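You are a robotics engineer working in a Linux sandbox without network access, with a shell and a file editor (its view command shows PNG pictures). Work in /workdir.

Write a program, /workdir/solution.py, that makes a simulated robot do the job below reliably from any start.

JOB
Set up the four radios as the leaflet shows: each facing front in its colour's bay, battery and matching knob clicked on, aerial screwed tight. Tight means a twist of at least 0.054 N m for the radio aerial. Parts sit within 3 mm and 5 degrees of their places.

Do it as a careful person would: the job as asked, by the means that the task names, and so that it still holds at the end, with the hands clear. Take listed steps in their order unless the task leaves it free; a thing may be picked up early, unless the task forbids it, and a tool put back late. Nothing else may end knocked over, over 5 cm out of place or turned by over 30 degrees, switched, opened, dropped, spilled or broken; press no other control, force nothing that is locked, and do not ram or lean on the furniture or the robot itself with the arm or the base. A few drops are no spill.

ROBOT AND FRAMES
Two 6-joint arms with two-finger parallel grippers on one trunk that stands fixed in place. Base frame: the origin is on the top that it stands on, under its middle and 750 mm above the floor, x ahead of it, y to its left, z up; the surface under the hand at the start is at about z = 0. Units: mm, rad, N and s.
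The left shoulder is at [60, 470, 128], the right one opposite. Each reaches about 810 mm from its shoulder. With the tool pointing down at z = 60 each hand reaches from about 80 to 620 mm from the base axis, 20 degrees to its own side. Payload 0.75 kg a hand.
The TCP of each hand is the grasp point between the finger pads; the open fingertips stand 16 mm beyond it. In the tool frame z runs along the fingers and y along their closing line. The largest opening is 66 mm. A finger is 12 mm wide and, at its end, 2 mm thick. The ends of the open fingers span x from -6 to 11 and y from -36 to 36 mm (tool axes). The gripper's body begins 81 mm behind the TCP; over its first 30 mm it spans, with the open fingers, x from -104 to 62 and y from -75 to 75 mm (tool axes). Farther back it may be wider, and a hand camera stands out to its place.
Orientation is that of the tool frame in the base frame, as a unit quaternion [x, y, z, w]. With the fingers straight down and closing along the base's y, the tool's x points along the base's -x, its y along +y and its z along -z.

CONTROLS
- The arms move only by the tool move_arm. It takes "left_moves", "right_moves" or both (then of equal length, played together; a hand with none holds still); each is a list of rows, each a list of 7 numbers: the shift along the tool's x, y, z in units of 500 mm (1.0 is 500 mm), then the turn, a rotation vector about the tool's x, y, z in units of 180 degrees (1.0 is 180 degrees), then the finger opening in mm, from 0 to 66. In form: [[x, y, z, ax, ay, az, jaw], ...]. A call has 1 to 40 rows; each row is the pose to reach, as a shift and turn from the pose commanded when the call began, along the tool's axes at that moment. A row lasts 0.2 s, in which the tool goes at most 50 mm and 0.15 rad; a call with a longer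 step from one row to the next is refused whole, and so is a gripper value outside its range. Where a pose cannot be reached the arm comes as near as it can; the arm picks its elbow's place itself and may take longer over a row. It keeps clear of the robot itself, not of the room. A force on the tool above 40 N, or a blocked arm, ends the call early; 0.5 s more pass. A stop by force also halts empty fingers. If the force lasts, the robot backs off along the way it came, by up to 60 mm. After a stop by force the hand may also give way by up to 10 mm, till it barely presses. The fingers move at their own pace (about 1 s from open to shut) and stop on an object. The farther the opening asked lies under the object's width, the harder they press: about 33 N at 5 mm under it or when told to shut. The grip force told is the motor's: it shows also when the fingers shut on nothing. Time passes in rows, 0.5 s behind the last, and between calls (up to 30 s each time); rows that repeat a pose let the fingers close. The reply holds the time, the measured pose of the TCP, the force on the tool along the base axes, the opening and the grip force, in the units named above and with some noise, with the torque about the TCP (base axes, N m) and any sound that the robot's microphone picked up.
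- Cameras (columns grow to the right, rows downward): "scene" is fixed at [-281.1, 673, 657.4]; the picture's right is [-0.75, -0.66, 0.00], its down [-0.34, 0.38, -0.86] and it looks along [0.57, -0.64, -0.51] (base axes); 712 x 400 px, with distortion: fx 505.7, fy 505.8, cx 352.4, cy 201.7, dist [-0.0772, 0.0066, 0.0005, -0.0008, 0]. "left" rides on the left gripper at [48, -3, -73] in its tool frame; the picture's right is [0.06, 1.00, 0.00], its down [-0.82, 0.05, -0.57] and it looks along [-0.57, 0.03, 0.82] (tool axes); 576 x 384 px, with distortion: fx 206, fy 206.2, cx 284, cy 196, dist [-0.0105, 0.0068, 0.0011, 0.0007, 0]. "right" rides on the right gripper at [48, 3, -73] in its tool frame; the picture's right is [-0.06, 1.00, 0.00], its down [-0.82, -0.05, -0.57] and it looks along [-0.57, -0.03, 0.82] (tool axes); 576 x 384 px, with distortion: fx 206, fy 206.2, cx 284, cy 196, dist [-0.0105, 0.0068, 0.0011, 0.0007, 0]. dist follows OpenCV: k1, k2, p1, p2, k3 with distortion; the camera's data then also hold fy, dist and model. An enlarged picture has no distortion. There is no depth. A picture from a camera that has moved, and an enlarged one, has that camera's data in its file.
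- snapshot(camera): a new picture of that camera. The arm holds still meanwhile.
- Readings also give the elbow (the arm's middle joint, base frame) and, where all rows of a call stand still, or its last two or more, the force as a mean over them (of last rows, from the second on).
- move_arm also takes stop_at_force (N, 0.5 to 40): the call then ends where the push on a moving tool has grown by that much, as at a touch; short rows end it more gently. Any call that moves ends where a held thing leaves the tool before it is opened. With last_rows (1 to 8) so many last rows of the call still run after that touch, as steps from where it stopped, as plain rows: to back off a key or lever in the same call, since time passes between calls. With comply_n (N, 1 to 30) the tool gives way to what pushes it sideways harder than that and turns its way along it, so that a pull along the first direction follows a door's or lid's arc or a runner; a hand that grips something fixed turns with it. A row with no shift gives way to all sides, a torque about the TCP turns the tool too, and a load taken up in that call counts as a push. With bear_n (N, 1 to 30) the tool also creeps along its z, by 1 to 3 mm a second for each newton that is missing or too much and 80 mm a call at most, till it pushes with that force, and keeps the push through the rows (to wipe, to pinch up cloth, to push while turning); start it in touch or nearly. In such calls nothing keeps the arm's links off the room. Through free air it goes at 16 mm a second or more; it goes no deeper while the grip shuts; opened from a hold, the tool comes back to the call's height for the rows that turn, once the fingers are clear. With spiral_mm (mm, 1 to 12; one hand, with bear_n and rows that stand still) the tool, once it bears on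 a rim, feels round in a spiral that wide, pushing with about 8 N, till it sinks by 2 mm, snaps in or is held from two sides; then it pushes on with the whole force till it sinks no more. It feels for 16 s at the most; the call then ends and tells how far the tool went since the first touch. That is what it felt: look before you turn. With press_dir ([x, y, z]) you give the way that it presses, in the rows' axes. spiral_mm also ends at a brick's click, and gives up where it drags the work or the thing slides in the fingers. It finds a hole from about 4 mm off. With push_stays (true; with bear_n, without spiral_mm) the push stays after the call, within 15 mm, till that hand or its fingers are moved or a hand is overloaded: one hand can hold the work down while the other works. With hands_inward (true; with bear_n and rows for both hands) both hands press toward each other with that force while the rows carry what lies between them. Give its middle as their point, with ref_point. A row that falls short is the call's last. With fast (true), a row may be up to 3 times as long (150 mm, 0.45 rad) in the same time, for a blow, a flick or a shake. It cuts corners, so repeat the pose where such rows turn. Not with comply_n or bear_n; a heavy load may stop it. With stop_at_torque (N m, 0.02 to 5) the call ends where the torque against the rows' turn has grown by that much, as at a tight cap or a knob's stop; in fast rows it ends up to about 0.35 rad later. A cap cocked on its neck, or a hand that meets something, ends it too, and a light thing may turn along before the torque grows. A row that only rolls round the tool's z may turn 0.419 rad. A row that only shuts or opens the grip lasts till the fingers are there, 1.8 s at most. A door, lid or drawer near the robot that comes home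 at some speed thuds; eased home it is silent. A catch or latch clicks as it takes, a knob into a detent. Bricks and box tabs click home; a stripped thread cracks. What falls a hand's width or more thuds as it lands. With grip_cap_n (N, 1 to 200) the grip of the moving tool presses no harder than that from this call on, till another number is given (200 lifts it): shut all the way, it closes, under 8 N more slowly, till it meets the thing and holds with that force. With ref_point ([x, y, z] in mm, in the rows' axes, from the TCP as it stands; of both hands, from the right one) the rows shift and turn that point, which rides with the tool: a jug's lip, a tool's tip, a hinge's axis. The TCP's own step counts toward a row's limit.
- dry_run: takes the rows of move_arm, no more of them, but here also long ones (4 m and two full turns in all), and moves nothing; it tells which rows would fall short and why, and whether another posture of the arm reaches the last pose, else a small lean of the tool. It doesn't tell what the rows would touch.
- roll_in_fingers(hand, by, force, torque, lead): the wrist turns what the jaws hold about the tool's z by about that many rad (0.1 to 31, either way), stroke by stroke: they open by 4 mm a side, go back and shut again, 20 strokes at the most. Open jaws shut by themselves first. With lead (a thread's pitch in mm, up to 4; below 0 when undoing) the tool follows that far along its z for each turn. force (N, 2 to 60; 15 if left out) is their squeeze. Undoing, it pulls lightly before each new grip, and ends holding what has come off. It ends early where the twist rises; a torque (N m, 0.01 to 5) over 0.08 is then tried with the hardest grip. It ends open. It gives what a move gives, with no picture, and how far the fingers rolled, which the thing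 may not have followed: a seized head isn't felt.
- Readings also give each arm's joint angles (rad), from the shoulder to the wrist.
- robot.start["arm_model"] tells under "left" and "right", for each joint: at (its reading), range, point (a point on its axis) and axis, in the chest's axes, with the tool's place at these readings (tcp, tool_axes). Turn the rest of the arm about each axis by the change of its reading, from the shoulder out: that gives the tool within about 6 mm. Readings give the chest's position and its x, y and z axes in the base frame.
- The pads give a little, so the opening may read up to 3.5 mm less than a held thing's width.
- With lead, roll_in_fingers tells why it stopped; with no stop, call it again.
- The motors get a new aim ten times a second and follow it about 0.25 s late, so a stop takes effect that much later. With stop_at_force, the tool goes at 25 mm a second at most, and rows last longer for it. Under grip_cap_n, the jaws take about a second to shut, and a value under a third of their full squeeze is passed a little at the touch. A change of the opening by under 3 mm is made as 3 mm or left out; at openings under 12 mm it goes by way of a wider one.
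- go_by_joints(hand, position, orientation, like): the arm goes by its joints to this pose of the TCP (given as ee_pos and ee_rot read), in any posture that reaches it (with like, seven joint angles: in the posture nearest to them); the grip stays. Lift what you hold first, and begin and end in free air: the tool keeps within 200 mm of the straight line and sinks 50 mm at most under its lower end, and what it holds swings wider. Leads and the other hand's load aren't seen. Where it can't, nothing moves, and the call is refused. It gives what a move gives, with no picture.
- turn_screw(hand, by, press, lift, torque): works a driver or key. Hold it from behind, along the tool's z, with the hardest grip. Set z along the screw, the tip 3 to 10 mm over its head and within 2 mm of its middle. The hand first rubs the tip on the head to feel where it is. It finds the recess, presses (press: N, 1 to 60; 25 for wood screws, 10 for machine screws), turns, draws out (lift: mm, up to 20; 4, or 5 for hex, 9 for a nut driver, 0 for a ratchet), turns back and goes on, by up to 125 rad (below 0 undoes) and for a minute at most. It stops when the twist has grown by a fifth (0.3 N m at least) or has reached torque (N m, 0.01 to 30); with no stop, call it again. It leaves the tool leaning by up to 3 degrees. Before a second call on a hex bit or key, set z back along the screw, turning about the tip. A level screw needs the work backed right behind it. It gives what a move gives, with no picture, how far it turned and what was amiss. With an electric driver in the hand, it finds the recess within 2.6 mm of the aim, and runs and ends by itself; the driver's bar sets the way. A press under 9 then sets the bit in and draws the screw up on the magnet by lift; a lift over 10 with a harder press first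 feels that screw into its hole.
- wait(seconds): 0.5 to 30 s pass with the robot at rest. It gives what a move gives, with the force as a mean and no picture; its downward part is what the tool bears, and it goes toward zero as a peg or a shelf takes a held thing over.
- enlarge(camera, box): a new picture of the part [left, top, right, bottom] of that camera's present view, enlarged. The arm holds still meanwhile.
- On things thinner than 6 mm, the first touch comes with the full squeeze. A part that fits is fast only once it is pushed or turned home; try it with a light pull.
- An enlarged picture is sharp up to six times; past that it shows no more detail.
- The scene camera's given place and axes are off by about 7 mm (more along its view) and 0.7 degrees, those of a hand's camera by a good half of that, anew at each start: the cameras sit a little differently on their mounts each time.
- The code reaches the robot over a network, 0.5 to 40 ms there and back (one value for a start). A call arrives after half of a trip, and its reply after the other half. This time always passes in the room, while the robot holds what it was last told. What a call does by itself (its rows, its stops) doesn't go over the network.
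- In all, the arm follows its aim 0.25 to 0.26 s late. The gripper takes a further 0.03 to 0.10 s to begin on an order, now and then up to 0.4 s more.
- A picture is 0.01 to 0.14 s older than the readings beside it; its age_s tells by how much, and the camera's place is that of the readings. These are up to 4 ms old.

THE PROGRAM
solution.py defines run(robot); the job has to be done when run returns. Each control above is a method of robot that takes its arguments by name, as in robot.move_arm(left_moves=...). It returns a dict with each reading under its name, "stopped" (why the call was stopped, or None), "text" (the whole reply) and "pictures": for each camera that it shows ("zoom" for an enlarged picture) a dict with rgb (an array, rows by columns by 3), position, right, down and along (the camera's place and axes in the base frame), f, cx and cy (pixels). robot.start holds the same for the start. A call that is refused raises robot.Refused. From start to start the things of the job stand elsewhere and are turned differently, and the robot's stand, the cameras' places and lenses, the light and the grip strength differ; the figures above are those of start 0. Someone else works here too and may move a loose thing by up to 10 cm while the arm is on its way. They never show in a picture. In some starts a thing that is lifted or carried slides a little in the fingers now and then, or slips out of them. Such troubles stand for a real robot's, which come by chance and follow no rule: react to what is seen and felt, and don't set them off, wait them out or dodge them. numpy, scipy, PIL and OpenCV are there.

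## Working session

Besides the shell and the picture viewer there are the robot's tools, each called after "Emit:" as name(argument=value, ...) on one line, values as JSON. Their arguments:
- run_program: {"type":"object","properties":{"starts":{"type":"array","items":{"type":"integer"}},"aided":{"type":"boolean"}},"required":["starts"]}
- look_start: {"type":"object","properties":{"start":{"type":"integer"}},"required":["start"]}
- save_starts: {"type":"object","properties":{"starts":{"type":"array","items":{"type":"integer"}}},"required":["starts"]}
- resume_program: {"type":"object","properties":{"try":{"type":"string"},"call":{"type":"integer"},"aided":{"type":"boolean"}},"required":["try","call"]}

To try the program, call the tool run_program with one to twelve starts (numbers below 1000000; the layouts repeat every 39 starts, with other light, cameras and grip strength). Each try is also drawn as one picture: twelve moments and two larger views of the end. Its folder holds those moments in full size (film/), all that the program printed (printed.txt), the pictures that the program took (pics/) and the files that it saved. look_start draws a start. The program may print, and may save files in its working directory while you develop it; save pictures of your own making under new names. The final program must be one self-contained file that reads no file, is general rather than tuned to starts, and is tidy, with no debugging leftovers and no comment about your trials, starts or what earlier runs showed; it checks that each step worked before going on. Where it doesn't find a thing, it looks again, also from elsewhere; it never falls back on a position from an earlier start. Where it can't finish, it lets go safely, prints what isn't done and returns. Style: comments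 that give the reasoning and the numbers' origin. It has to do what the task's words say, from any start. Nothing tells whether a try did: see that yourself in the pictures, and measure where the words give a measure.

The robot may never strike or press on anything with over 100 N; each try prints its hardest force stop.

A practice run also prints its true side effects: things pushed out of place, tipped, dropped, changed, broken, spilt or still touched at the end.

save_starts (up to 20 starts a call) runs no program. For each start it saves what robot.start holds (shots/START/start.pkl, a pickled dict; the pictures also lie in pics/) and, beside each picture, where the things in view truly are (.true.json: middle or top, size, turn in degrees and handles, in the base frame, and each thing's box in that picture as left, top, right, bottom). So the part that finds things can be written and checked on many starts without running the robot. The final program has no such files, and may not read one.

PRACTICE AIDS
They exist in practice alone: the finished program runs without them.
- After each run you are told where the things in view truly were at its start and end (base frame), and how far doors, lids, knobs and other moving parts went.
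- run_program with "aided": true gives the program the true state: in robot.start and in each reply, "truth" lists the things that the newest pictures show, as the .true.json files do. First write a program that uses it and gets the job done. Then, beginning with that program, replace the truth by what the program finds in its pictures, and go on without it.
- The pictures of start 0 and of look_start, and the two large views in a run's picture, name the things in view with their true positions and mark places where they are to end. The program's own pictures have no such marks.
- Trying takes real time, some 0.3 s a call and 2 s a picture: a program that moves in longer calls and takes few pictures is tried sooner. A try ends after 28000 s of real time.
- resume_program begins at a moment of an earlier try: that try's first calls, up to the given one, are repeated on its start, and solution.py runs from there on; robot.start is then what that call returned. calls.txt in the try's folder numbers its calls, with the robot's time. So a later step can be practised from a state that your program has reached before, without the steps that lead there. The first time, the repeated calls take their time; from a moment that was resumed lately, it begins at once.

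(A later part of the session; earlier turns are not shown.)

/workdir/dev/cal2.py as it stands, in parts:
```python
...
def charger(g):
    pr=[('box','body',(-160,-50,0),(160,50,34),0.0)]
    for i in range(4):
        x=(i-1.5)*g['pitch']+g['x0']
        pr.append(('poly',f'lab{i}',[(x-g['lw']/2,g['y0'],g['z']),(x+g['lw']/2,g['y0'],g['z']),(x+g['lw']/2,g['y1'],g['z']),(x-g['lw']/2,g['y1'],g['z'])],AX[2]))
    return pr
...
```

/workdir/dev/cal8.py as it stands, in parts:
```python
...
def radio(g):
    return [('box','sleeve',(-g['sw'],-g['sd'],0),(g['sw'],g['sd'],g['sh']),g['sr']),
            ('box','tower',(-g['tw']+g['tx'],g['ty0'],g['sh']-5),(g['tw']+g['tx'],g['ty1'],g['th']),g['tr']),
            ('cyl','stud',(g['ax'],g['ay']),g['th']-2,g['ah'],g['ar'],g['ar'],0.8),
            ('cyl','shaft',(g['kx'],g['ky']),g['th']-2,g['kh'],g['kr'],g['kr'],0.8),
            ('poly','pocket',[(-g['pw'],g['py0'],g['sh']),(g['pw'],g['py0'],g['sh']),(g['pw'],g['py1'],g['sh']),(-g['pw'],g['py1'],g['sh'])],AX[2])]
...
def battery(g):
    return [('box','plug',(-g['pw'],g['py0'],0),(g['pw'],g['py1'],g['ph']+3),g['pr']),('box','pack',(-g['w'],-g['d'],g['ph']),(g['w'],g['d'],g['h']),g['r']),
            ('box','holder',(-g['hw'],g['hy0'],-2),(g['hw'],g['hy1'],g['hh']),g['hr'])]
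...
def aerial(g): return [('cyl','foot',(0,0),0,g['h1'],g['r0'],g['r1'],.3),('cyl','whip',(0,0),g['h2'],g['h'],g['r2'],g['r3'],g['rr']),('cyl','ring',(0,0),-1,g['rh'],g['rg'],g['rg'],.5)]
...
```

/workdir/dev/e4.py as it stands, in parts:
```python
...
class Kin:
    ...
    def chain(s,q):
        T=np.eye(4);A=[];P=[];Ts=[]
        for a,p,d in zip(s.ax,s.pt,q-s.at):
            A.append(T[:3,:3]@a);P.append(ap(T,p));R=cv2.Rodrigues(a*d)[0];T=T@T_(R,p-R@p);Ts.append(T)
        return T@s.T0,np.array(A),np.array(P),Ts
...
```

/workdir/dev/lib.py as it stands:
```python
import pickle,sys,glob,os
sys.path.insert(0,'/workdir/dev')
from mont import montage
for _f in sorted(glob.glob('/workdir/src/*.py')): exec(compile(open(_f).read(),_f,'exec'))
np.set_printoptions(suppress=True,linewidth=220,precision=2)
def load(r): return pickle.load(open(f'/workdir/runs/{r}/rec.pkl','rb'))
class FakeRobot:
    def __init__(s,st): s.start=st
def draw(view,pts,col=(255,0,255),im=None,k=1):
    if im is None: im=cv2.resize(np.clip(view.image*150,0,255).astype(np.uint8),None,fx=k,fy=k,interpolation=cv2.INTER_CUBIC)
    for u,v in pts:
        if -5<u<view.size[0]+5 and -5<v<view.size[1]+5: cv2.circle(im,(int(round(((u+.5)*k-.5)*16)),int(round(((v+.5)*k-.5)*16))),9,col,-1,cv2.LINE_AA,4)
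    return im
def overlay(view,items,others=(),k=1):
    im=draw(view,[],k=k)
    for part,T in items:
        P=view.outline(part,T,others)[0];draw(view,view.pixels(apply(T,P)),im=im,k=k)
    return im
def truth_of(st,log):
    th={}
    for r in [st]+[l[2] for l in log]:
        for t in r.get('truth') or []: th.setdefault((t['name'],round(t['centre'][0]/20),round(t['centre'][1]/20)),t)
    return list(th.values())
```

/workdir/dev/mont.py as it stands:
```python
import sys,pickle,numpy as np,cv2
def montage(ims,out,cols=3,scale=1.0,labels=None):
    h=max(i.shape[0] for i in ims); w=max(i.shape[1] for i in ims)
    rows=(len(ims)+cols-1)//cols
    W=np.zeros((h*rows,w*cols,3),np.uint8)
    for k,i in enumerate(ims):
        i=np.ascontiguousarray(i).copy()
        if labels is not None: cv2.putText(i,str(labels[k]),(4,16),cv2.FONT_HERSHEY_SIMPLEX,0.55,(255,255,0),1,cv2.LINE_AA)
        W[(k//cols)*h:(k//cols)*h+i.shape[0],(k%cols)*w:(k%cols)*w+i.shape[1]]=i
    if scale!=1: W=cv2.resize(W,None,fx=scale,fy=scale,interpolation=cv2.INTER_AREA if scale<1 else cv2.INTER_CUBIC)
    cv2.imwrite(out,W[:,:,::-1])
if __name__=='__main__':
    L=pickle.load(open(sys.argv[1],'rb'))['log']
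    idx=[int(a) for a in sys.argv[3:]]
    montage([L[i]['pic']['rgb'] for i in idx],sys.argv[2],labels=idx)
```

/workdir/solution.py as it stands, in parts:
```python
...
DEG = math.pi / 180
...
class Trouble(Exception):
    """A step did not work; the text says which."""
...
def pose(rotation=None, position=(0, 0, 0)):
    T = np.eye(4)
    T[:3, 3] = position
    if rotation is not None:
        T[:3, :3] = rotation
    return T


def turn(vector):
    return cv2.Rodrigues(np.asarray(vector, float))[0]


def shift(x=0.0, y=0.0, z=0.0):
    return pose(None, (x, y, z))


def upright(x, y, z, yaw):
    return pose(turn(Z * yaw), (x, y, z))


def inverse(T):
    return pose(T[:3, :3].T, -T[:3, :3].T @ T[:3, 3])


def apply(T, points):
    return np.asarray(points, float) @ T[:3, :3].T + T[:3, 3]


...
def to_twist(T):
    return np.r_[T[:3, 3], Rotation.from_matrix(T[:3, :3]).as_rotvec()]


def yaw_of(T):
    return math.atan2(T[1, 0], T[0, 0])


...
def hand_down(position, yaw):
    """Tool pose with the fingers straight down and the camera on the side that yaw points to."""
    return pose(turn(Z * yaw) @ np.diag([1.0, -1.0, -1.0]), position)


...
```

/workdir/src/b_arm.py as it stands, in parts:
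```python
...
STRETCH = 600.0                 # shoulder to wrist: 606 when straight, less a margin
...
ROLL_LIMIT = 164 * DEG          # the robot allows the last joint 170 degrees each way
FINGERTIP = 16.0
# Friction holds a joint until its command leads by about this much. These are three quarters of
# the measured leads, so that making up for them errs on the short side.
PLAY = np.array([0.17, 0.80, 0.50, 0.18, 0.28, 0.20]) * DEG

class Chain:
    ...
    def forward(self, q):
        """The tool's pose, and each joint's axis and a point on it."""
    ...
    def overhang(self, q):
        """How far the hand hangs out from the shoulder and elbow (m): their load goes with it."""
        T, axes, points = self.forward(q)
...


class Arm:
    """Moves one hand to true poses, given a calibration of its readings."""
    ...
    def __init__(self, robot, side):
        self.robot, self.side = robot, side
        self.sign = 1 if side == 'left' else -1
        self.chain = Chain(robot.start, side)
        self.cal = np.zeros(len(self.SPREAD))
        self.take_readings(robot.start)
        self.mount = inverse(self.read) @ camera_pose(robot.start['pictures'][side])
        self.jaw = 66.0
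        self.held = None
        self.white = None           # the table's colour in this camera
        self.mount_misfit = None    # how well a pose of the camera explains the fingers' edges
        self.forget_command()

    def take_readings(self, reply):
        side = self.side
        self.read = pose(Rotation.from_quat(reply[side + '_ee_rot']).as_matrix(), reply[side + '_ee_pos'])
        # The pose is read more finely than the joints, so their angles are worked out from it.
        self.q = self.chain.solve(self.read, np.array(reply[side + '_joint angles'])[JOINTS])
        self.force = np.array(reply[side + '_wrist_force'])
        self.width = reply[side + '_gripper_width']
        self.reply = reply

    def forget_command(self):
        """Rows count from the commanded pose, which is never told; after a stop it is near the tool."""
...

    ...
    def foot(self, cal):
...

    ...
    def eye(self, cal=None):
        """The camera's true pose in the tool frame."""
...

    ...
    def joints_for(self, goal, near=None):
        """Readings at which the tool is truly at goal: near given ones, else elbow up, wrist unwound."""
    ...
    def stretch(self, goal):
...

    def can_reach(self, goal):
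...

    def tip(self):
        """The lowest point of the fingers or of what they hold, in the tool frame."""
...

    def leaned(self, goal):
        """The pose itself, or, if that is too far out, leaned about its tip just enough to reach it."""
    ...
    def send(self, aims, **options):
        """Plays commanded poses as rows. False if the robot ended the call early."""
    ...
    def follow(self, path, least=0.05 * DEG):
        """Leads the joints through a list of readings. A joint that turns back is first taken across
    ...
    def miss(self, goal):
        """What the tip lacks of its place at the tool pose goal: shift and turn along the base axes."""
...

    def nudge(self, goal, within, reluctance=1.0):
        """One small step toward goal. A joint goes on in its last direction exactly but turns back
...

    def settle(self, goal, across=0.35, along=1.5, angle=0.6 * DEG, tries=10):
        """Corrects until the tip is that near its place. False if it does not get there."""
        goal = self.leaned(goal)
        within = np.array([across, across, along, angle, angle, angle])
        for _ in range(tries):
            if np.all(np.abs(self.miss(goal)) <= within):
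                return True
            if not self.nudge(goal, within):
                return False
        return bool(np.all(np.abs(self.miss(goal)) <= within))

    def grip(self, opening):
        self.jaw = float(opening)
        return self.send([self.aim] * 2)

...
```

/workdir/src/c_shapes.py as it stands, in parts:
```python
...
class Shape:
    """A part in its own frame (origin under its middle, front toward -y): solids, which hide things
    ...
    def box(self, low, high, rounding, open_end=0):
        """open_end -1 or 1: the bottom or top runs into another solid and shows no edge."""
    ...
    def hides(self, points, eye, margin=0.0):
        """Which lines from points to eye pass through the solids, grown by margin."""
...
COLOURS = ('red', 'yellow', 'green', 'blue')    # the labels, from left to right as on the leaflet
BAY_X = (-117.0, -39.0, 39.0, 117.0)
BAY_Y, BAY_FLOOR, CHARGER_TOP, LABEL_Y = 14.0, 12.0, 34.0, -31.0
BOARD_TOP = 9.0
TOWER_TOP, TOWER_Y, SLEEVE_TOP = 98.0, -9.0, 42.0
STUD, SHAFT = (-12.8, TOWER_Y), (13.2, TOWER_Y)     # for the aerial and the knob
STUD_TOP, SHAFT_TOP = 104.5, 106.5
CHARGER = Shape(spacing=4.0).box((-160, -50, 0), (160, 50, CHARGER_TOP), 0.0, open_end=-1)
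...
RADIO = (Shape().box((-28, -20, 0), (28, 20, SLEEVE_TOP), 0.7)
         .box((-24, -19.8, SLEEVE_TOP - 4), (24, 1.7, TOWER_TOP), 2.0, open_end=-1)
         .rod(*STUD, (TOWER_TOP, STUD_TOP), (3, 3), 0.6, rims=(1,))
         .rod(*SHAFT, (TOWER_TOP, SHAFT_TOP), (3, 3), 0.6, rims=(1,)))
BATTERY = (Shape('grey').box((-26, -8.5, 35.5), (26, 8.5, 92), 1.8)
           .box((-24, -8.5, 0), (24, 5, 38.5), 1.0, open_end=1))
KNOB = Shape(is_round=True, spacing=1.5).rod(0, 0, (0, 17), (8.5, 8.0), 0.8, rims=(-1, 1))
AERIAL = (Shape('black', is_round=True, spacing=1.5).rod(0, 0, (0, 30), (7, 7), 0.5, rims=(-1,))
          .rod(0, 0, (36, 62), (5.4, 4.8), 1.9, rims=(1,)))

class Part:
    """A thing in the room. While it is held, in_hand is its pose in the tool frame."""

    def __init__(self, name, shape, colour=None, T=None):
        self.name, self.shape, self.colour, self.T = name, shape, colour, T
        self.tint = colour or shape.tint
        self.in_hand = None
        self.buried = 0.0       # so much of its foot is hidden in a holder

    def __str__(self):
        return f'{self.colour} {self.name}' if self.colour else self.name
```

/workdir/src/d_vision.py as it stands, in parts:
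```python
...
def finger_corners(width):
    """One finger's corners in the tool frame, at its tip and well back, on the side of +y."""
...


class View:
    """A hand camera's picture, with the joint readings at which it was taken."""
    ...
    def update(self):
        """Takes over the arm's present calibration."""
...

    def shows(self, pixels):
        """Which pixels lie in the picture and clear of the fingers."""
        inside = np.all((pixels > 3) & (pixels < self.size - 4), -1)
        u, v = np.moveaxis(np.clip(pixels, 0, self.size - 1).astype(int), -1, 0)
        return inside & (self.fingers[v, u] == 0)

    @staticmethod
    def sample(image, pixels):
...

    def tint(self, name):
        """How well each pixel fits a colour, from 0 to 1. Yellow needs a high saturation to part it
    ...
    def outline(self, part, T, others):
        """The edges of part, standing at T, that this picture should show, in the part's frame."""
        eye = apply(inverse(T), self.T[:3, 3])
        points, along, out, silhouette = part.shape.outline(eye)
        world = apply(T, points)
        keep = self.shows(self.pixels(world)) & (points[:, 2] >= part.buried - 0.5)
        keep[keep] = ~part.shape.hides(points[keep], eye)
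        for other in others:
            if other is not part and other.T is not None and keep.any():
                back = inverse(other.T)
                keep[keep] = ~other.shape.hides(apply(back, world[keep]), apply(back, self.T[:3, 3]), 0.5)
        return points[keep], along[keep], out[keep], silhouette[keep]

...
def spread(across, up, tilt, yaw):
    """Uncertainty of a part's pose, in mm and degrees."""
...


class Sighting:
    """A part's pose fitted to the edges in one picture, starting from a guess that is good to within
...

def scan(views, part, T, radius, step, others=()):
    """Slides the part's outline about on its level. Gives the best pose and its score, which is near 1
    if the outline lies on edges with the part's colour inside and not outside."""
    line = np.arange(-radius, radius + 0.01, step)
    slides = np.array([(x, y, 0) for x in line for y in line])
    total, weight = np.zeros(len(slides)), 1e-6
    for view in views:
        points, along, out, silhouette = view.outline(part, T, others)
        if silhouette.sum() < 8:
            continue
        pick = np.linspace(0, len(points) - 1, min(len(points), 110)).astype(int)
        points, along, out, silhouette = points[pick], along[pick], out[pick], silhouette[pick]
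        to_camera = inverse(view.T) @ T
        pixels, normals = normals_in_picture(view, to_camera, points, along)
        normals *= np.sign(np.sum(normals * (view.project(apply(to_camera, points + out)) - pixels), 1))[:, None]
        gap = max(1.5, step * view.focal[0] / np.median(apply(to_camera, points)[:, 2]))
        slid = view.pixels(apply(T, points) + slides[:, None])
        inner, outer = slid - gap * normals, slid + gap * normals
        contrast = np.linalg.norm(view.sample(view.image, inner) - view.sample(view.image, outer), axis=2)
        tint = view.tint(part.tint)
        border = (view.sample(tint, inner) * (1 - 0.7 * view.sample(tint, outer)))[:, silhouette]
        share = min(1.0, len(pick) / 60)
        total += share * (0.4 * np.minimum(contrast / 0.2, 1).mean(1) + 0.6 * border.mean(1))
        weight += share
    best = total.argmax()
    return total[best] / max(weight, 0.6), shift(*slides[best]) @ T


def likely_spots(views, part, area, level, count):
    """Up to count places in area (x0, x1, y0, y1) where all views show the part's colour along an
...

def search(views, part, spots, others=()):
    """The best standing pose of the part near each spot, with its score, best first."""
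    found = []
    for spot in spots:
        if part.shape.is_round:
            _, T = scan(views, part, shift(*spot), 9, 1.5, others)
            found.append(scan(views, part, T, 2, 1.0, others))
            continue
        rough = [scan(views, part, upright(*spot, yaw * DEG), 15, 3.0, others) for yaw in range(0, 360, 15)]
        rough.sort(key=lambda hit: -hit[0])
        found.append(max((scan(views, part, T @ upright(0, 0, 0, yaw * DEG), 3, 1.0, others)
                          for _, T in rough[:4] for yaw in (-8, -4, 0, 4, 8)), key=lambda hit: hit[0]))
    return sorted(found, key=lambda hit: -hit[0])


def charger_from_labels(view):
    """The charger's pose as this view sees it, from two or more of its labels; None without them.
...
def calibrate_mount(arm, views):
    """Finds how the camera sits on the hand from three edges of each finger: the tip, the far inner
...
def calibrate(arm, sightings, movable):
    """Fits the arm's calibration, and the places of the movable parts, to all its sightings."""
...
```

View /workdir/pics/a.png

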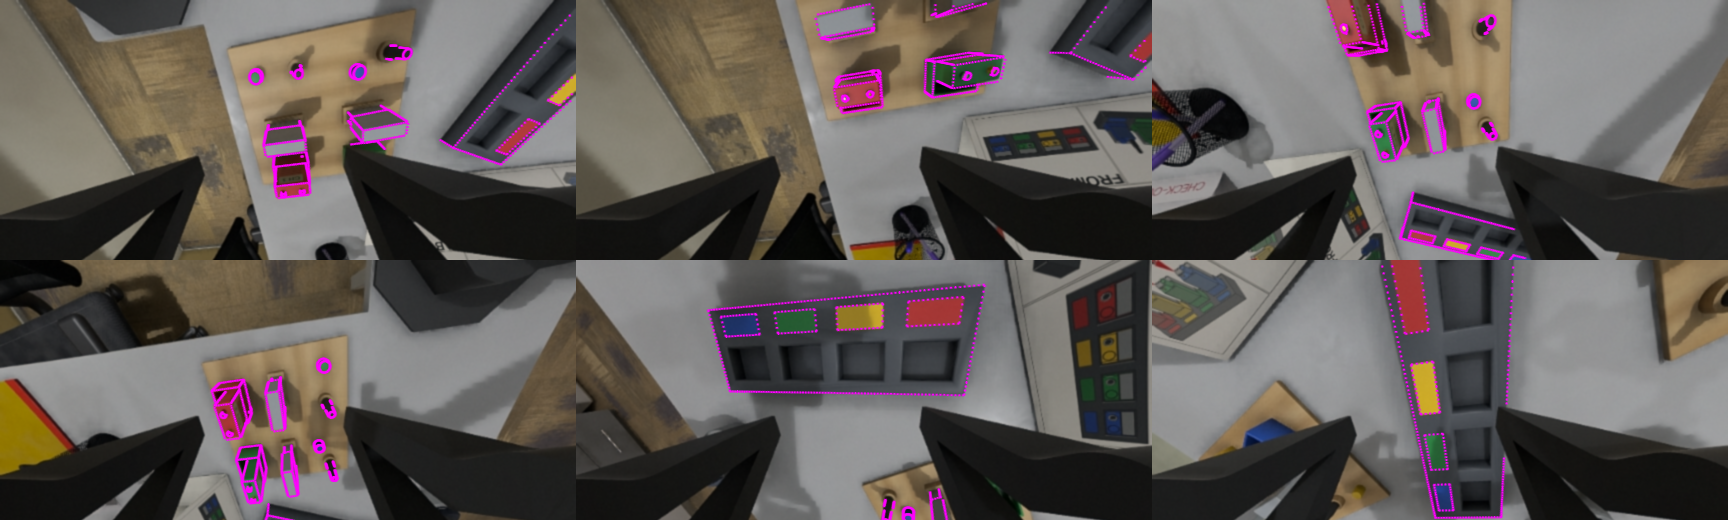

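```bash
cd /workdir; python - <<'E'
s=open('src/d_vision.py').read()
s=s.replace('''    def shows(self, pixels):
        """Which pixels lie in the picture and clear of the fingers."""
        inside = np.all((pixels > 3) & (pixels < self.size - 4), -1)
        u, v = np.moveaxis(np.clip(pixels, 0, self.size - 1).astype(int), -1, 0)
        return inside & (self.fingers[v, u] == 0)
''','''    def shows(self, pixels, in_front=False):
        """Which pixels lie in the picture and clear of the fingers, or are known to be in front of them."""
        inside = np.all((pixels > 3) & (pixels < self.size - 4), -1)
        u, v = np.moveaxis(np.clip(pixels, 0, self.size - 1).astype(int), -1, 0)
        return inside & ((self.fingers[v, u] == 0) | in_front)
''')
s=s.replace('''        keep = self.shows(self.pixels(world)) & (points[:, 2] >= part.buried - 0.5)
''','''        # Nothing between the fingers is hidden by them, but black does not show against them.
        between = (np.abs(apply(inverse(self.tool), world)[:, 1]) < self.width / 2 + 2) & (part.tint != 'black')
        keep = self.shows(self.pixels(world), between) & (points[:, 2] >= part.buried - 0.5)
''')
s=s.replace('''            if other is not part and other.T is not None and keep.any():
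                back = inverse(other.T)
''','''            if other is not part and keep.any():
                back = inverse(other.T if other.in_hand is None else self.tool @ other.in_hand)
''')
a=s.index("def scan(");b=s.index("    total, weight = np.zeros(len(slides))")
s=s[:a]+'''def lattice(radius, step, first=X, second=Y):
    line = np.arange(-radius, radius + 0.01, step)
    return np.array([a * first + b * second for a in line for b in line])


def scan(views, part, T, slides, others=()):
    """Slides the part's outline over a lattice of shifts. Gives the best score and pose; the score is
    near 1 if the outline lies on edges, with the part's colour inside and not outside."""
    step = np.linalg.norm(slides[1] - slides[0])
'''+s[b:]
s=s.replace('''        if silhouette.sum() < 8:
            continue
        pick = np.linspace(0, len(points) - 1, min(len(points), 110)).astype(int)
''','''        eye = apply(inverse(T), view.T[:3, 3])
        silhouette &= ~part.shape.hides(eye + 3 * (points + 2 * out - eye), eye)    # not against itself
        pick = np.linspace(0, len(points) - 1, min(len(points), 110)).astype(int)
        if silhouette[pick].sum() < 6:
            continue
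''')
s=s.replace("share = min(1.0, len(pick) / 60)","share = min(1.0, len(points) / (0.25 * len(part.shape.edges)), len(points) / 40)")
s=s.replace("len(points) / (0.25 * len(part.shape.edges)), len(points) / 40)","len(points) / (40 if part.shape.is_round else 70))")
s=s.replace("shift(*spot), 9, 1.5, others)","shift(*spot), lattice(9, 1.5), others)").replace("T, 2, 1.0, others)","T, lattice(2, 1), others)")
s=s.replace("yaw * DEG), 15, 3.0, others) for yaw in range(0, 360, 15)]","yaw * DEG), lattice(15, 3), others) for yaw in yaws]").replace("yaw * DEG), 3, 1.0, others)","yaw * DEG), lattice(3, 1), others)")
s=s.replace("def search(views, part, spots, others=()):","def search(views, part, spots, others=(), yaws=range(0, 360, 15)):")
open('src/d_vision.py','w').write(s)

s=open('src/c_shapes.py').read()
s=s.replace('''

class Part:''','''BOARD = Shape().box((-120, -110, 0), (120, 110, BOARD_TOP), 1.5)
# On a board, each battery's holder lies so from an aerial's ring; the battery's contacts face the rings.
RING_X, RING_Y, RING_TO_HOLDER, HOLDER_HEIGHT = (-89.0, 31.0), -72.0, (29.0, 74.0), 13.5


class Part:''')
s=s.replace('''        self.buried = 0.0       # so much of its foot is hidden in a holder
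''','''        self.buried = 0.0       # so much of its foot is hidden in a holder
        self.home = None        # once it is fitted: the part that carries it
''')
open('src/c_shapes.py','w').write(s)

s=open('src/b_arm.py').read()
a=s.index("    def settle(");b=s.index("    def grip(")
s=s[:a]+'''    def glide(self, goal, across):
        """Sinks to goal in small steps, steering on the way: joints that keep moving hold a line far
        better than joints that are corrected from rest. True if the tip ends within across mm."""
        within = np.array([0.85 * across] * 2 + [2.0] + [0.6 * DEG] * 3)
        height = -self.miss(goal)[2]
        for above in np.linspace(height, 0, max(1, round(height / 3)) + 1)[1:]:
            if not self.nudge(self.leaned(shift(z=above) @ goal), within):
                return False
        return np.linalg.norm(self.miss(goal)[:2]) <= across

    def sink(self, depth):
        """Moves the command straight down by depth, whether or not the tool can follow."""
        step = self.joints_for(shift(z=-depth) @ self.tool, self.q) - self.q
        return self.send([self.chain.forward(self.aim_q + step)[0]])

    def bear(self, force):
        """In contact, adds to the downward push by loading shoulder and elbow alone. Sinking the command
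        would load the wrist too and push sideways by a third as much."""
        return self.send([self.chain.forward(self.aim_q + force * self.chain.overhang(self.q) / STIFFNESS)[0]])

'''+s[b:]
s=s.replace("""FINGERTIP = 16.0
""","""FINGERTIP = 16.0
PAD_X = 2.6                     # the middle of the pads lies this far along the tool's x
STIFFNESS = 250.0               # N m per rad of shoulder and elbow, measured by pressing on the table
""")
s=s.replace('''        self.reply = reply
''','''        self.reply = reply
        self.clicked |= 'click' in reply['text']
''').replace('''        self.take_readings(robot.start)
''','''        self.clicked = False
        self.take_readings(robot.start)
''')
open('src/b_arm.py','w').write(s)
E
cat > src/e_job.py <<'E'

# ---------------------------------------------------------------- the job

class Fit:
    """How a kind of part is held and where it belongs on the part that carries it."""

    def __init__(self, centre, off_axis, closing, width, opening, seat, entry):
        self.centre = np.array(centre, float)   # where the TCP goes, in the part's frame
        self.off_axis = off_axis                # that point's place along the tool's x
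        self.closing = closing                  # tool yaws that put the pads on its faces; None if round
        self.width, self.opening = width, opening
        self.seat = seat
        self.entry = entry                      # height over the seat at which it first meets its carrier

    def grasp(self, yaw):
        return hand_down(self.centre, yaw) @ shift(x=-self.off_axis)


FITS = {
    # By the tower's front and back, clear of the button on its side.
    'radio': Fit((0, TOWER_Y, 88), PAD_X, (0, math.pi), 21.5, 36, None, CHARGER_TOP - BAY_FLOOR),
    # By its narrow sides, which stay free when it is home.
    'battery': Fit((0, 0, 88), PAD_X, (math.pi / 2, -math.pi / 2), 52, 63, shift(0, 12.0, 6.5), 35.5),
    # The fingertips end 3.5 mm over its foot.
    'knob': Fit((0, 0, 19.5), PAD_X, None, 16.5, 28, shift(*SHAFT, TOWER_TOP), SHAFT_TOP - TOWER_TOP),
    # Near the wrist's axis, for rolling, and with the fingertips higher than the knob beside it.
    'aerial': Fit((0, 0, 36), 1.0, None, 14, 26, shift(*STUD, TOWER_TOP), STUD_TOP - TOWER_TOP),
}


def hand_points(opening):
    """Points on the fingers, the gripper's body and the camera, in the tool frame."""
    corners = finger_corners(opening)
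    finger = np.concatenate([corners[:4] + f * (corners[4:] - corners[:4]) for f in np.linspace(0, 1, 9)])
    body = [(x, y, -81) for x in np.linspace(-104, 62, 12) for y in np.linspace(-75, 75, 11)]
    camera = [(x, y, -58) for x in (35, 50, 65) for y in (-22, 0, 22)]
    return np.r_[finger, finger * (1, -1, 1), body, camera]


class Job:
    def __init__(self, robot):
        self.robot = robot
        self.arms = [Arm(robot, 'right'), Arm(robot, 'left')]
        self.charger = Part('charger', CHARGER)
        self.parts = []         # everything whose place is known
        self.active = None      # the one arm that may be away from its resting place

    # ---- looking

    def snapshot(self, arm):
        return View(arm, self.robot.snapshot(camera=arm.side)['pictures'][arm.side])

    def enlarge(self, arm, box):
        return View(arm, self.robot.enlarge(camera=arm.side, box=[int(v) for v in box])['pictures']['zoom'])

    def zoom(self, arm, points, margin):
        """An enlarged picture that takes in these points and margin mm around them."""
        lens = self.robot.start['pictures'][arm.side]
        size = np.array(lens['rgb'].shape[1::-1])
        seen = apply(inverse(arm.tool @ arm.eye()), points)
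        depth = np.maximum(seen[:, 2:], 20)
        pixels = (lens['cx'], lens['cy']) + lens['f'] * seen[:, :2] / depth
        low, high = (pixels - lens['f'] * margin / depth).min(0), (pixels + lens['f'] * margin / depth).max(0)
        half = size / 2 * np.clip(np.max((high - low) / size), 1 / 6, 1)
        middle = np.clip((low + high) / 2, half, size - half)
        return self.enlarge(arm, np.r_[middle - half, middle + half])

    def view_pose(self, arm, target, distance, yaw, pitch=0.0, roll=0.0):
        """Tool pose that puts target into the band of the picture above the fingers."""
        R = hand_down(target, yaw)[:3, :3] @ turn((roll, pitch, 0))
        sight = turn(-6 * DEG * Y) @ Z
        return pose(R, target - R @ (arm.mount[:3, 3] + distance * sight))

    def look_from(self, arm, T):
        self.travel(arm, T)
        return self.snapshot(arm)

    def check_standing(self, arm, part):
        """Measures a part from where the hand is now. False if it is not about where it was."""
        view = self.zoom(arm, apply(part.T, part.shape.edges[:, :3]), 12)
        yaws = (0,) if part.shape.is_round else (0, -5, 5, -10, 10)
        score, T = max((scan([view], part, part.T @ upright(0, 0, 0, yaw * DEG), lattice(9, 1), self.parts)
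                        for yaw in yaws), key=lambda hit: hit[0])
        sighting = Sighting(view, part, T, spread(3, 1.2, 0.3, 4), self.parts)
        if score < 0.45 or sighting.support < 0.5:
            return False
        part.T = sighting.T
        return True

    def check_charger(self, arm, x):
        """Measures the charger around the place x on its long axis."""
        view = self.snapshot(arm)
        sighting = Sighting(view, self.charger, self.charger.T, spread(3, 1.2, 0.3, 1), self.parts, (4, 3, 2, 1, 1))
        if sighting.support < 0.55:
            return False
        view = self.zoom(arm, apply(sighting.T, [(x + dx, y, CHARGER_TOP) for dx in (-60, 60) for y in (-50, 50)]), 5)
        close = Sighting(view, self.charger, sighting.T, spread(1, 0.7, 0.2, 0.3), self.parts, (1.5, 1, 0.7, 0.7))
        self.charger.T = close.T if close.support > 0.55 else sighting.T
        return True

    def check_held(self, arm):
        """Measures how the part sits in the fingers. It can only have slid or swung between the pads."""
        part = arm.held
        if arm.width < FITS[part.name].width - 6:
            raise Trouble(f'the {part} has slipped out')
        view = self.zoom(arm, apply(arm.tool @ part.in_hand, part.shape.edges[:, :3]), 6)
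        slides = lattice(8, 1, view.tool[:3, 0], view.tool[:3, 2])
        best = Sighting(view, part, view.tool @ part.in_hand, spread(2, 2, 3, 3))
        if best.support < 0.7:
            for swing in (0, -5, 5, -10, 10, -16, 16, -24, 24):
                _, T = scan([view], part, view.tool @ pose(turn(swing * DEG * Y)) @ part.in_hand, slides)
                other = Sighting(view, part, T, spread(2, 2, 3, 3))
                if other.support > best.support + 0.05:
                    best = other
        if best.support < 0.4:
            raise Trouble(f'the {part} cannot be made out in the fingers')
        part.in_hand = inverse(view.tool) @ best.T

    # ---- survey

    def survey_charger(self, arm):
        """Finds the charger and calibrates the arm on it. Gives the sightings."""
        sightings = []

        def sight(view):
            guess = charger_from_labels(view)
            if guess is None and len(sightings) >= 3:
                guess = self.charger.T
            if guess is not None:
                sighting = Sighting(view, self.charger, guess, spread(10, 10, 4, 4), reaches=(5, 4, 3, 2, 1, 1))
                if sighting.support > 0.6:
                    sightings.append(sighting)
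                    if self.charger.T is None:
                        self.charger.T = upright(*sighting.T[:2, 3], 0, yaw_of(sighting.T))
                        self.parts.append(self.charger)
                    calibrate(arm, sightings, [self.charger] if arm is self.arms[0] else [])

        for x, y, yaw in ((255, 150, 180), (170, 150, 180), (340, 150, 180), (250, 60, 90), (250, 60, -90)):
            view = self.look_from(arm, self.view_pose(arm, (x, arm.sign * y, CHARGER_TOP), 340, yaw * DEG))
            if arm.mount_misfit is None:
                fingers = []
                for opening in (24, 66):
                    arm.grip(opening)
                    fingers.append(self.enlarge(arm, (200, 100, 380, 220)))
                calibrate_mount(arm, fingers)
                view.update()
            sight(view)
            if sightings:
                break
        else:
            raise Trouble('the charger was not found')
        # Views along it, from both sides, across it and leaning, so that every joint takes several angles.
        for along, distance, yaw, pitch, roll in ((40, 250, 0, 0, 0), (20, 270, 0, -18, 0), (20, 260, 0, 12, -15),
                                                  (80, 240, 90, 0, 0), (60, 240, 180, 0, 0), (30, 270, 180, 10, 15)):
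            middle, axis = apply(self.charger.T, (0, -8, CHARGER_TOP)), self.charger.T[:3, 0]
            target = middle + along * axis * np.sign(axis @ (arm.chain.shoulder - middle))
            yaw = yaw_of(self.charger.T) + (90 + yaw) * DEG
            sight(self.look_from(arm, self.view_pose(arm, target, distance, yaw, pitch * DEG, roll * DEG)))
        if len(sightings) < 4:
            raise Trouble(f'the {arm.side} arm could not be calibrated')
        return sightings

    def is_free(self, part, T):
        """Could the part stand at T without being inside another?"""
        axis = apply(T, np.outer(np.linspace(4, part.shape.height, 6), Z))
        return all(other.shape.distance(apply(inverse(other.T), axis)).min() > 4
                   for other in self.parts if other is not part and other.in_hand is None and other.name != 'board')

    def find(self, views, part, area, level=BOARD_TOP, spots=None, yaws=range(0, 360, 15)):
        """The best free place for the part in these views, as (score, pose); None if nothing fits."""
        spots = spots or [s for s in likely_spots(views, part, area, level, 8) if self.is_free(part, shift(*s))][:3]
        hits = [hit for hit in search(views, part, spots, self.parts, yaws) if self.is_free(part, hit[1])]
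        return hits[0] if hits and hits[0][0] > 0.58 else None

    def survey_board(self, arm, sightings):
        """Finds the parts on this arm's side, and calibrates it on them as well."""
        area = (120, 440, *sorted((arm.sign * 110, arm.sign * 520)))
        views, found = [], []

        def add(name, shape, colour=None, **hints):
            part = Part(name, shape, colour)
            part.buried = HOLDER_HEIGHT if colour is None else 0.0
            known = [p for p in (self.parts if colour else found) if (p.name, p.colour) == (name, colour)]
            hit = self.find(views, part, area, **hints) if len(known) < (1 if colour else 2) else None
            if hit:
                part.T = hit[1]
                found.append(part)
                self.parts.append(part)

        for stations in (((215, 310, 180), (340, 310, 180), (290, 240, 90), (290, 380, 90)),
                         ((180, 220, 150), (380, 220, 210), (180, 400, 210), (380, 400, 150))):
            views += [self.look_from(arm, self.view_pose(arm, (x, arm.sign * y, 40), 310, arm.sign * yaw * DEG))
                      for x, y, yaw in stations]
            for name, shape in (('radio', RADIO), ('knob', KNOB)):
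                for colour in COLOURS:
                    add(name, shape, colour)
            add('aerial', AERIAL)
            add('aerial', AERIAL)
            board = self.board_under([part for part in found if part.name == 'aerial'], views)
            for x in RING_X:
                if board is None:
                    add('battery', BATTERY)
                else:
                    holder = apply(board, (x + RING_TO_HOLDER[0], RING_Y + RING_TO_HOLDER[1], BOARD_TOP))
                    add('battery', BATTERY, spots=[holder], yaws=[yaw_of(board) / DEG])
            if len(found) >= 8:
                break
        for reaches in ((4, 3, 2, 1.5), (2, 1.5, 1)):
            more = [Sighting(view, part, part.T, spread(3, 2, 0.7, 3), self.parts, reaches)
                    for view in views for part in found]
            movable = found + ([self.charger] if arm is self.arms[0] else [])
            calibrate(arm, sightings + [s for s in more if s.support > 0.6], movable)
        board = self.board_under([part for part in found if part.name == 'aerial'], views)
        if board is not None:
            self.parts.append(Part('board', BOARD, T=board))

    @staticmethod
    def board_under(aerials, views):
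        """A board's pose from the two aerials in its rings; the wood tells on which side of them it lies."""
        if len(aerials) != 2 or abs(np.linalg.norm(aerials[0].T[:2, 3] - aerials[1].T[:2, 3]) - np.ptp(RING_X)) > 6:
            return None
        a, b = (aerial.T[:2, 3] for aerial in aerials)
        boards = [upright(*(a + b) / 2, 0, math.atan2(*way[::-1])) @ shift(-np.mean(RING_X), -RING_Y)
                  for way in (b - a, a - b)]

        def wood(T):
            seen = [(view, view.pixels(apply(T, lattice(100, 10) + BOARD_TOP * Z))) for view in views]
            return np.mean(np.concatenate([view.sample(view.tint('wood'), pixels[None])[0][view.shows(pixels)]
                                           for view, pixels in seen] + [[0]]))

        return max(boards, key=wood)

    def find_again(self, arm, part):
        """Looks for a part that is not where it was, first around that place, then everywhere."""
        raise Trouble(f'the {part} was not found again')

    # ---- moving about

    def safe_height(self):
        tops = [part.T[2, 3] + part.shape.height for part in self.parts if part.in_hand is None]
        return max(tops + [BOARD_TOP + RADIO.height]) + 22     # the tool may sag by 10 mm on the way

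    def raised(self, arm, T):
        return shift(z=max(0.0, self.safe_height() - apply(T, arm.tip())[2])) @ T

    def move(self, arm, T, pace=35.0):
        if not arm.move(T, pace):
            raise Trouble(f'the {arm.side} arm was stopped on its way')

    def rise(self, arm):
        above = self.raised(arm, arm.tool)
        if above[2, 3] - arm.tool[2, 3] > 10:
            self.move(arm, above, 20)

    def rest(self, arm):
        self.rise(arm)
        self.move(arm, hand_down((280, arm.sign * 430, 290), math.pi))

    def travel(self, arm, T):
        """Up, across over everything, and down to T. The other arm is sent out of the way first."""
        if self.active not in (None, arm):
            self.rest(self.active)
        self.active = arm
        self.rise(arm)
        above = self.raised(arm, T)
        self.move(arm, above)
        if above[2, 3] - T[2, 3] > 1:
            self.move(arm, T, 20)

    def clearance(self, T, opening, ignore):
        """The least gap between the hand at T, or on its way down there, and the things around."""
        points = apply(T, hand_points(opening))
        points = np.concatenate([points + z * Z for z in (0, 25, 50)])
        gaps = [part.shape.distance(apply(inverse(part.T), points)).min()
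                for part in self.parts if part not in ignore and part.name != 'board']
        return min(gaps + [np.linalg.norm(points[:, :2], axis=1).min() - 60])      # the robot's own mast

    def hand_poses(self, arm, part, T, ignore=()):
        """The ways for this arm to hold the part at T: (merit, tool pose in the part's frame)."""
        fit, ways = FITS[part.name], []
        for yaw in fit.closing or np.arange(0, 360, 15) * DEG:
            tool = T @ fit.grasp(yaw)
            if arm.can_reach(tool):
                ways.append((min(self.clearance(tool, fit.opening, [part, *ignore]), 12), fit.grasp(yaw)))
        return ways

    # ---- taking and putting

    def seat_of(self, part, carrier):
        if part.name == 'radio':
            return carrier.T @ shift(BAY_X[COLOURS.index(part.colour)], BAY_Y, BAY_FLOOR)
        return carrier.T @ FITS[part.name].seat

    def choose_grasp(self, arm, part, goal):
        """The tool's pose in the part's frame: clear of its neighbours, and within the wrist's range at goal."""
        ways = []
        for merit, grasp in self.hand_poses(arm, part, part.T):
            if part.shape.is_round or arm.can_reach(goal @ grasp):
                roll = abs(arm.joints_for(part.T @ grasp)[5])
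                # A battery's pocket shows only to a camera behind the radio.
                ways.append((merit - 0.5 * roll + 2 * (part.name == 'battery' and grasp[1, 0] > 0), grasp))
        if not ways:
            raise Trouble(f'the {part} is out of reach')
        return max(ways, key=lambda way: way[0])[1]

    def pick(self, arm, part, goal):
        fit = FITS[part.name]
        grasp = self.choose_grasp(arm, part, goal)
        over = part.shape.height - (fit.centre[2] - FINGERTIP)      # lifts the fingertips to its top
        arm.jaw = 66.0
        self.travel(arm, shift(z=over + 22) @ part.T @ grasp)
        if not self.check_standing(arm, part):
            self.find_again(arm, part)
            return False
        arm.grip(fit.opening)
        T = self.levelled(part.T) @ grasp
        self.move(arm, shift(z=over + 8) @ T, 10)
        arm.nudge(arm.leaned(shift(z=over + 4) @ T), np.array([0.5, 0.5, 2, DEG, DEG, DEG]))
        self.move(arm, shift(z=9) @ T, 10)
        arm.glide(T, 0.6)
        arm.grip(0)
        if not fit.width - 5 < arm.width < fit.width + 2:
            arm.grip(fit.opening)
            raise Trouble(f'the fingers missed the {part}')
        arm.held, part.in_hand = part, inverse(arm.tool) @ part.T
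        self.move(arm, shift(z=HOLDER_HEIGHT + 8) @ arm.tool, 6)
        part.buried = 0.0
        self.check_held(arm)
        return True

    @staticmethod
    def levelled(T):
        return upright(*T[:3, 3], yaw_of(T))

    def release(self, arm):
        part = arm.held
        part.T, part.in_hand, arm.held = arm.tool @ part.in_hand, None, None
        arm.grip(FITS[part.name].opening)
        self.move(arm, shift(z=part.T[2, 3] + part.shape.height + 22 - apply(arm.tool, arm.tip())[2]) @ arm.tool, 10)
        arm.grip(66)

    def holding_at(self, arm, T, yaw=None):
        """The tool pose that puts the held part at T. A round part is turned to give the tool that yaw."""
        tool = T @ inverse(arm.held.in_hand)
        if yaw is not None:
            tool = T @ upright(0, 0, 0, yaw - yaw_of(tool)) @ inverse(arm.held.in_hand)
        return tool

    def lower(self, arm, seat, force):
        """Lowers the held part until it bears with that force. Gives its height over the seat then."""
        def gap():
            return apply(arm.tool, arm.tip())[2] - seat[2, 3]

        free = arm.force[2]
        for _ in range(30):
            if arm.force[2] - free > force or gap() < -3:
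                break
            if not (arm.bear(5) if arm.force[2] - free > 9 else arm.sink(2.5 if gap() < 8 else 4)):
                break
        return gap()

    def put_down(self, arm, T, yaw):
        part = arm.held
        self.travel(arm, shift(z=22) @ self.holding_at(arm, T, yaw))
        self.check_held(arm)
        arm.glide(shift(z=4) @ self.holding_at(arm, T, yaw), 1.5)
        self.lower(arm, T, 3)
        self.release(arm)
        part.T = upright(*part.T[:2, 3], T[2, 3], yaw_of(part.T))

    def check_carrier(self, arm, part, carrier):
        if carrier is self.charger:
            return self.check_charger(arm, BAY_X[COLOURS.index(part.colour)])
        return self.check_standing(arm, carrier)

    def insert(self, arm, part, carrier):
        fit, yaw = FITS[part.name], None
        if part.shape.is_round:
            # With the camera before the radio, the part shows against the grey battery.
            yaws = [yaw_of(carrier.T) + a * DEG for a in (-90, -110, -70, -130, -50)]
            yaw = next(a for a in yaws if abs(arm.joints_for(self.holding_at(arm, self.seat_of(part, carrier), a))[5]) < ROLL_LIMIT)

        def over(height, back=0.0):
            return shift(z=height) @ self.holding_at(arm, self.seat_of(part, carrier) @ shift(y=back), yaw)

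        if part.name == 'battery':
            self.travel(arm, over(TOWER_TOP + 6, 6))
            self.check_held(arm)
            self.check_carrier(arm, part, carrier)
            self.move(arm, over(fit.entry + 20, 4), 12)
        else:
            self.travel(arm, over(fit.entry + 20))
        self.check_held(arm)
        if not self.check_carrier(arm, part, carrier):
            raise Trouble(f'the {carrier} is not where it was')
        for _ in range(6):
            arm.glide(over(fit.entry + 8), 0.5)
            self.check_held(arm)
            self.check_carrier(arm, part, carrier)
            if arm.glide(over(fit.entry + 2), 0.6):
                arm.clicked = False
                gap = self.lower(arm, self.seat_of(part, carrier), {'radio': 10, 'aerial': 5}.get(part.name, 28))
                if gap < fit.entry - 3 or part.name == 'aerial':
                    break
            self.move(arm, over(fit.entry + 17), 8)
        if part.name == 'aerial':
            for _ in range(3):
                r = self.robot.roll_in_fingers(hand=arm.side, by=15, force=15, torque=0.07, lead=1.0)
                arm.take_readings(r)
                arm.forget_command()
                print([l for l in r['text'].split('\n') if not l.startswith(('left_', 'right_', 'chest'))], arm.tool[:3, 3], arm.force)
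                if 'rose' in r['text'] or r['stopped']:
                    break
        self.release(arm)
        part.home = carrier
        part.T = self.seat_of(part, carrier)
        self.check_standing(arm, part)
        self.check_carrier(arm, part, carrier)

    def handover_spot(self, part):
        """A free place on the table where both arms can take the part: (pose, tool yaw for each arm)."""
        best = None
        for x, y in itertools.product(range(130, 381, 15), range(-150, 151, 15)):
            room = min(other.shape.distance(apply(inverse(other.T), [(x, y, 5)]))[0]
                       for other in self.parts if other is not part) - (12 if part.shape.is_round else 35)
            far = max(arm.stretch(shift(x, y) @ FITS[part.name].grasp(0)) for arm in self.arms)
            if room > 8 and far < STRETCH - 5:
                merit = min(room, 60) - 0.3 * max(0, far - 540)
                if best is None or merit > best[0]:
                    best = merit, (x, y)
        if best is None:
            raise Trouble('there is no room to hand a part over')
        return upright(*best[1], 0, math.pi / 2)

    def route(self, part, carrier):
        """The arm that takes the part next and the one that will fit it, with the cost of that."""
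        grasp, seat = FITS[part.name].grasp(0), self.seat_of(part, carrier)
        taker = min(self.arms, key=lambda arm: arm.stretch(part.T @ grasp))
        fitter = min(self.arms, key=lambda arm: arm.stretch(seat @ grasp))
        for arm in (fitter, taker):
            far = max(arm.stretch(part.T @ grasp), arm.stretch(shift(z=5) @ seat @ grasp))
            if far < STRETCH - 2:
                return arm, arm, far
        return taker, fitter, 2 * STRETCH

    def install(self, part, carrier):
        for _ in range(4):
            taker, fitter, _ = self.route(part, carrier)
            if taker is fitter:
                if self.pick(taker, part, self.seat_of(part, carrier)):
                    self.insert(taker, part, carrier)
                    return
            else:
                spot = self.handover_spot(part)
                if self.pick(taker, part, spot):
                    yaw = None
                    if part.shape.is_round:
                        yaw = yaw_of(spot @ max(self.hand_poses(taker, part, spot), key=lambda way: way[0])[1])
                    self.put_down(taker, spot, yaw)

    def run(self):
        for arm in self.arms:
            self.rest(arm)
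        for arm in self.arms:
            self.survey_board(arm, self.survey_charger(arm))
        radios = [part for part in self.parts if part.name == 'radio']
        for name in FITS:
            parts = [part for part in self.parts if part.name == name]
            if name == 'radio':
                pairs = [(part, self.charger) for part in parts]
            elif name == 'knob':
                pairs = [(part, radio) for part in parts for radio in radios if radio.colour == part.colour]
            else:
                pairs = min((list(zip(parts, order)) for order in itertools.permutations(radios)),
                            key=lambda pairs: sum(self.route(*pair)[2] ** 2 for pair in pairs))
            for part, carrier in pairs:
                self.install(part, carrier)
        self.rest(self.active)


def run(robot):
    Job(robot).run()
E
cat > dev/hook.py <<'E'

# ---- DEV HOOK
import pickle as _pk, traceback as _tb
np.set_printoptions(suppress=True,linewidth=200,precision=1)
_LOG=open('log.txt','w')
def L(*a): _LOG.write(f'[{len(REC.log)}] '+' '.join(str(x) for x in a)+'\n');_LOG.flush()
class _Rec:
    def __init__(s,robot): s._r=robot;s.start=robot.start;s.Refused=robot.Refused;s.log=[]
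    def __getattr__(s,n):
        f=getattr(s._r,n)
        def g(**k):
            r=f(**k);s.log.append((n,k,r))
            odd=[l for l in r.get('text','').split('\n') if n not in('snapshot','enlarge') and not l.startswith(('left_','right_','chest','time_s','left joints','right joints','stops so'))]
            if odd: L('  !!',n,odd)
            return r
        return g
NOTES=[]
def _tw(T): v=to_twist(T);return np.r_[v[:3],v[3:]/DEG]
def _wrap(cls,name,after):
    f=getattr(cls,name)
    def g(s,*a,**k):
        r=f(s,*a,**k);after(s,r,*a,**k);return r
    setattr(cls,name,g)
def _v(s,r,arm,pic): s.idx=len(REC.log)-1
_wrap(View,'__init__',_v)
def _s(s,r,view,part,guess,doubt,others=(),*a,**k):
    if hasattr(JOB,'working'):
        NOTES.append(dict(idx=view.idx,side=view.arm.side,cal=view.arm.cal.copy(),white=view.arm.white,q=view.q,width=view.width,name=part.name,colour=part.colour,buried=part.buried,T=s.T,guess=guess,doubt=doubt,support=s.support,held=part.in_hand is not None,
          others=[(o.name,o.colour,o.T.copy(),None if o.in_hand is None else o.in_hand.copy()) for o in others if o is not part]))
        L('    sight',len(NOTES)-1,part,'held' if part.in_hand is not None else '',f'sup {s.support:.2f} n {s.count}','d',_tw(inverse(view.tool@part.in_hand if part.in_hand is not None else part.T)@s.T) if part.T is not None else '')
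_wrap(Sighting,'__init__',_s)
_wrap(Arm,'glide',lambda s,r,goal,*a:L('    glide',r,s.miss(goal)[:3],s.miss(goal)[3:]/DEG))
for _n in('sink','bear'): _wrap(Arm,_n,lambda s,r,d,_n=_n:L('     ',_n,d,'tip',apply(s.tool,s.tip()),'F',s.force,'w',s.width))
_wrap(Job,'lower',lambda s,r,*a:L('   lower gap',round(r,1)))
_wrap(Job,'pick',lambda s,r,arm,part,*a:L('  picked',r,arm.side,part,'w',arm.width,None if part.in_hand is None else part.in_hand[:3,3]))
_wrap(Job,'survey_board',lambda s,r,arm,*a:L('survey',arm.side,arm.cal[:6]/DEG,arm.cal[6:9],arm.cal[9:12]/DEG,arm.cal[12:15],[(str(p),p.T[:2,3],round(yaw_of(p.T)/DEG)) for p in s.parts]))
_inst=Job.install
def _install(s,part,carrier,*a):
    s.working=1;L('install',part,carrier);_inst(s,part,carrier,*a);L('  done',part,_tw(inverse(s.seat_of(part,carrier))@part.T))
Job.install=_install
def run(robot):
    global REC,JOB
    REC=_Rec(robot);JOB=Job(REC)
    try: JOB.run()
    except Exception: L(_tb.format_exc());print(_tb.format_exc()[-300:])
    finally: _pk.dump((robot.start,REC.log,NOTES),open('rec.pkl','wb'))
E
cat > dev/build.sh <<'E'
#!/bin/bash
cd /workdir; cat src/*.py "$@" > solution.py; python -m py_compile solution.py && wc -l solution.py
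E
chmod +x dev/build.sh; dev/build.sh dev/hook.py
cat >> dev/lib.py <<'E'
SH=dict(radio=RADIO,battery=BATTERY,knob=KNOB,aerial=AERIAL,charger=CHARGER,board=BOARD)
def revive(st,log,n):
    arm=Arm(FakeRobot(st),n['side']);arm.cal=n['cal'];arm.white=n['white'];arm.q=n['q'];arm.width=n['width']
    v=View(arm,list(log[n['idx']][2]['pictures'].values())[0]);p=Part(n['name'],SH[n['name']],n['colour'],n['T']);p.buried=n['buried']
    O=[]
    for a,c,T,h in n['others']: o=Part(a,SH[a],c,T);o.in_hand=h;O.append(o)
    return v,p,O
E
cat > dev/show.py <<'E'
from lib import *
st,log,notes=load(sys.argv[1]);ims=[]
for i in sys.argv[2:]:
    v,p,O=revive(st,log,notes[int(i)]);ims.append(overlay(v,[(p,p.T)],O))
montage(ims,'pics/a.png',labels=sys.argv[2:],scale=0.85 if len(ims)>3 else 1)
E
```

```text
1357 solution.py
```

Emit:
run_program(starts=[0], aided=true)

```text
start 0: the program ran to its end; ended at 845 s after 857 calls; force stops 3, the hardest at 46 N; side effects: crew radios knob yellow is still touched; picture: runs/011_start0/film.png
truly, at the start (base frame, mm): radio charger middle [258.0, -42.0, 17.0], turned -96.0 degrees; red crew radio middle [368.0, -425.0, 63.0], turned -90.0 degrees; yellow crew radio middle [364.0, 319.0, 63.0], turned -90.0 degrees; green crew radio middle [383.0, -301.0, 63.0], turned -149.0 degrees; blue crew radio middle [376.0, 210.0, 63.0], turned -2.0 degrees; radio battery middle [298.0, -425.0, 55.0], turned -90.0 degrees; red channel knob middle [220.0, 292.0, 18.0], turned -90.0 degrees; radio aerial middle [224.0, -396.0, 40.0], turned -90.0 degrees; yellow channel knob middle [220.0, 172.0, 18.0], turned -90.0 degrees; radio battery middle [298.0, -305.0, 55.0], turned -90.0 degrees; green channel knob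 middle [222.0, -428.0, 18.0], turned -59.0 degrees; radio aerial middle [224.0, -276.0, 40.0], turned -90.0 degrees; radio battery middle [294.0, 199.0, 55.0], turned -90.0 degrees; blue channel knob middle [224.0, -332.0, 18.0], turned -90.0 degrees; radio aerial middle [220.0, 228.0, 40.0], turned -90.0 degrees; crew radio parts board middle [296.0, -365.0, 12.0], turned -90.0 degrees
truly, at the end (base frame, mm): radio charger middle [256.0, -48.0, 17.0], turned -97.0 degrees; red crew radio middle [283.0, 67.0, 66.0], turned -97.0 degrees; yellow crew radio middle [312.0, -15.0, 34.0], turned -97.0 degrees; green crew radio middle [265.0, -88.0, 66.0], turned -97.0 degrees; blue crew radio middle [255.0, -166.0, 66.0], turned -97.0 degrees; radio battery middle [267.0, -167.0, 64.0], turned -97.0 degrees; red channel knob middle [273.0, 55.0, 120.0], turned -75.0 degrees; radio aerial middle [224.0, -396.0, 40.0], turned -90.0 degrees; radio battery middle [294.0, 66.0, 65.0], turned -97.0 degrees; yellow channel knob middle [266.0, -23.0, 145.0], turned 33.0 degrees; radio aerial middle [220.0, 348.0, 40.0], turned -90.0 degrees; radio battery middle [276.0, -90.0, 66.0], turned -97.0 degrees; green channel knob middle [224.0, -97.0, 42.0], turned -95.0 degrees; radio aerial middle [224.0, -276.0, 40.0], turned -90.0 degrees; radio battery middle [393.0, -27.0, 21.0], turned -97.0 degrees; blue channel knob middle [245.0, -178.0, 119.0], turned -142.0 degrees
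~~~~^^^^^^^^^^^^^^^^^^^
  File "solution.py", line 1280, in install
    self.insert(taker, part, carrier)
    ~~~~~~~~~~~^^^^^^^^^^^^^^^^^^^^^^
  File "solution.py", line 1224, in insert
    raise Trouble(f'the {carrier} is not where it was')
<run_path>.Trouble: the yellow radio is not where it was
```

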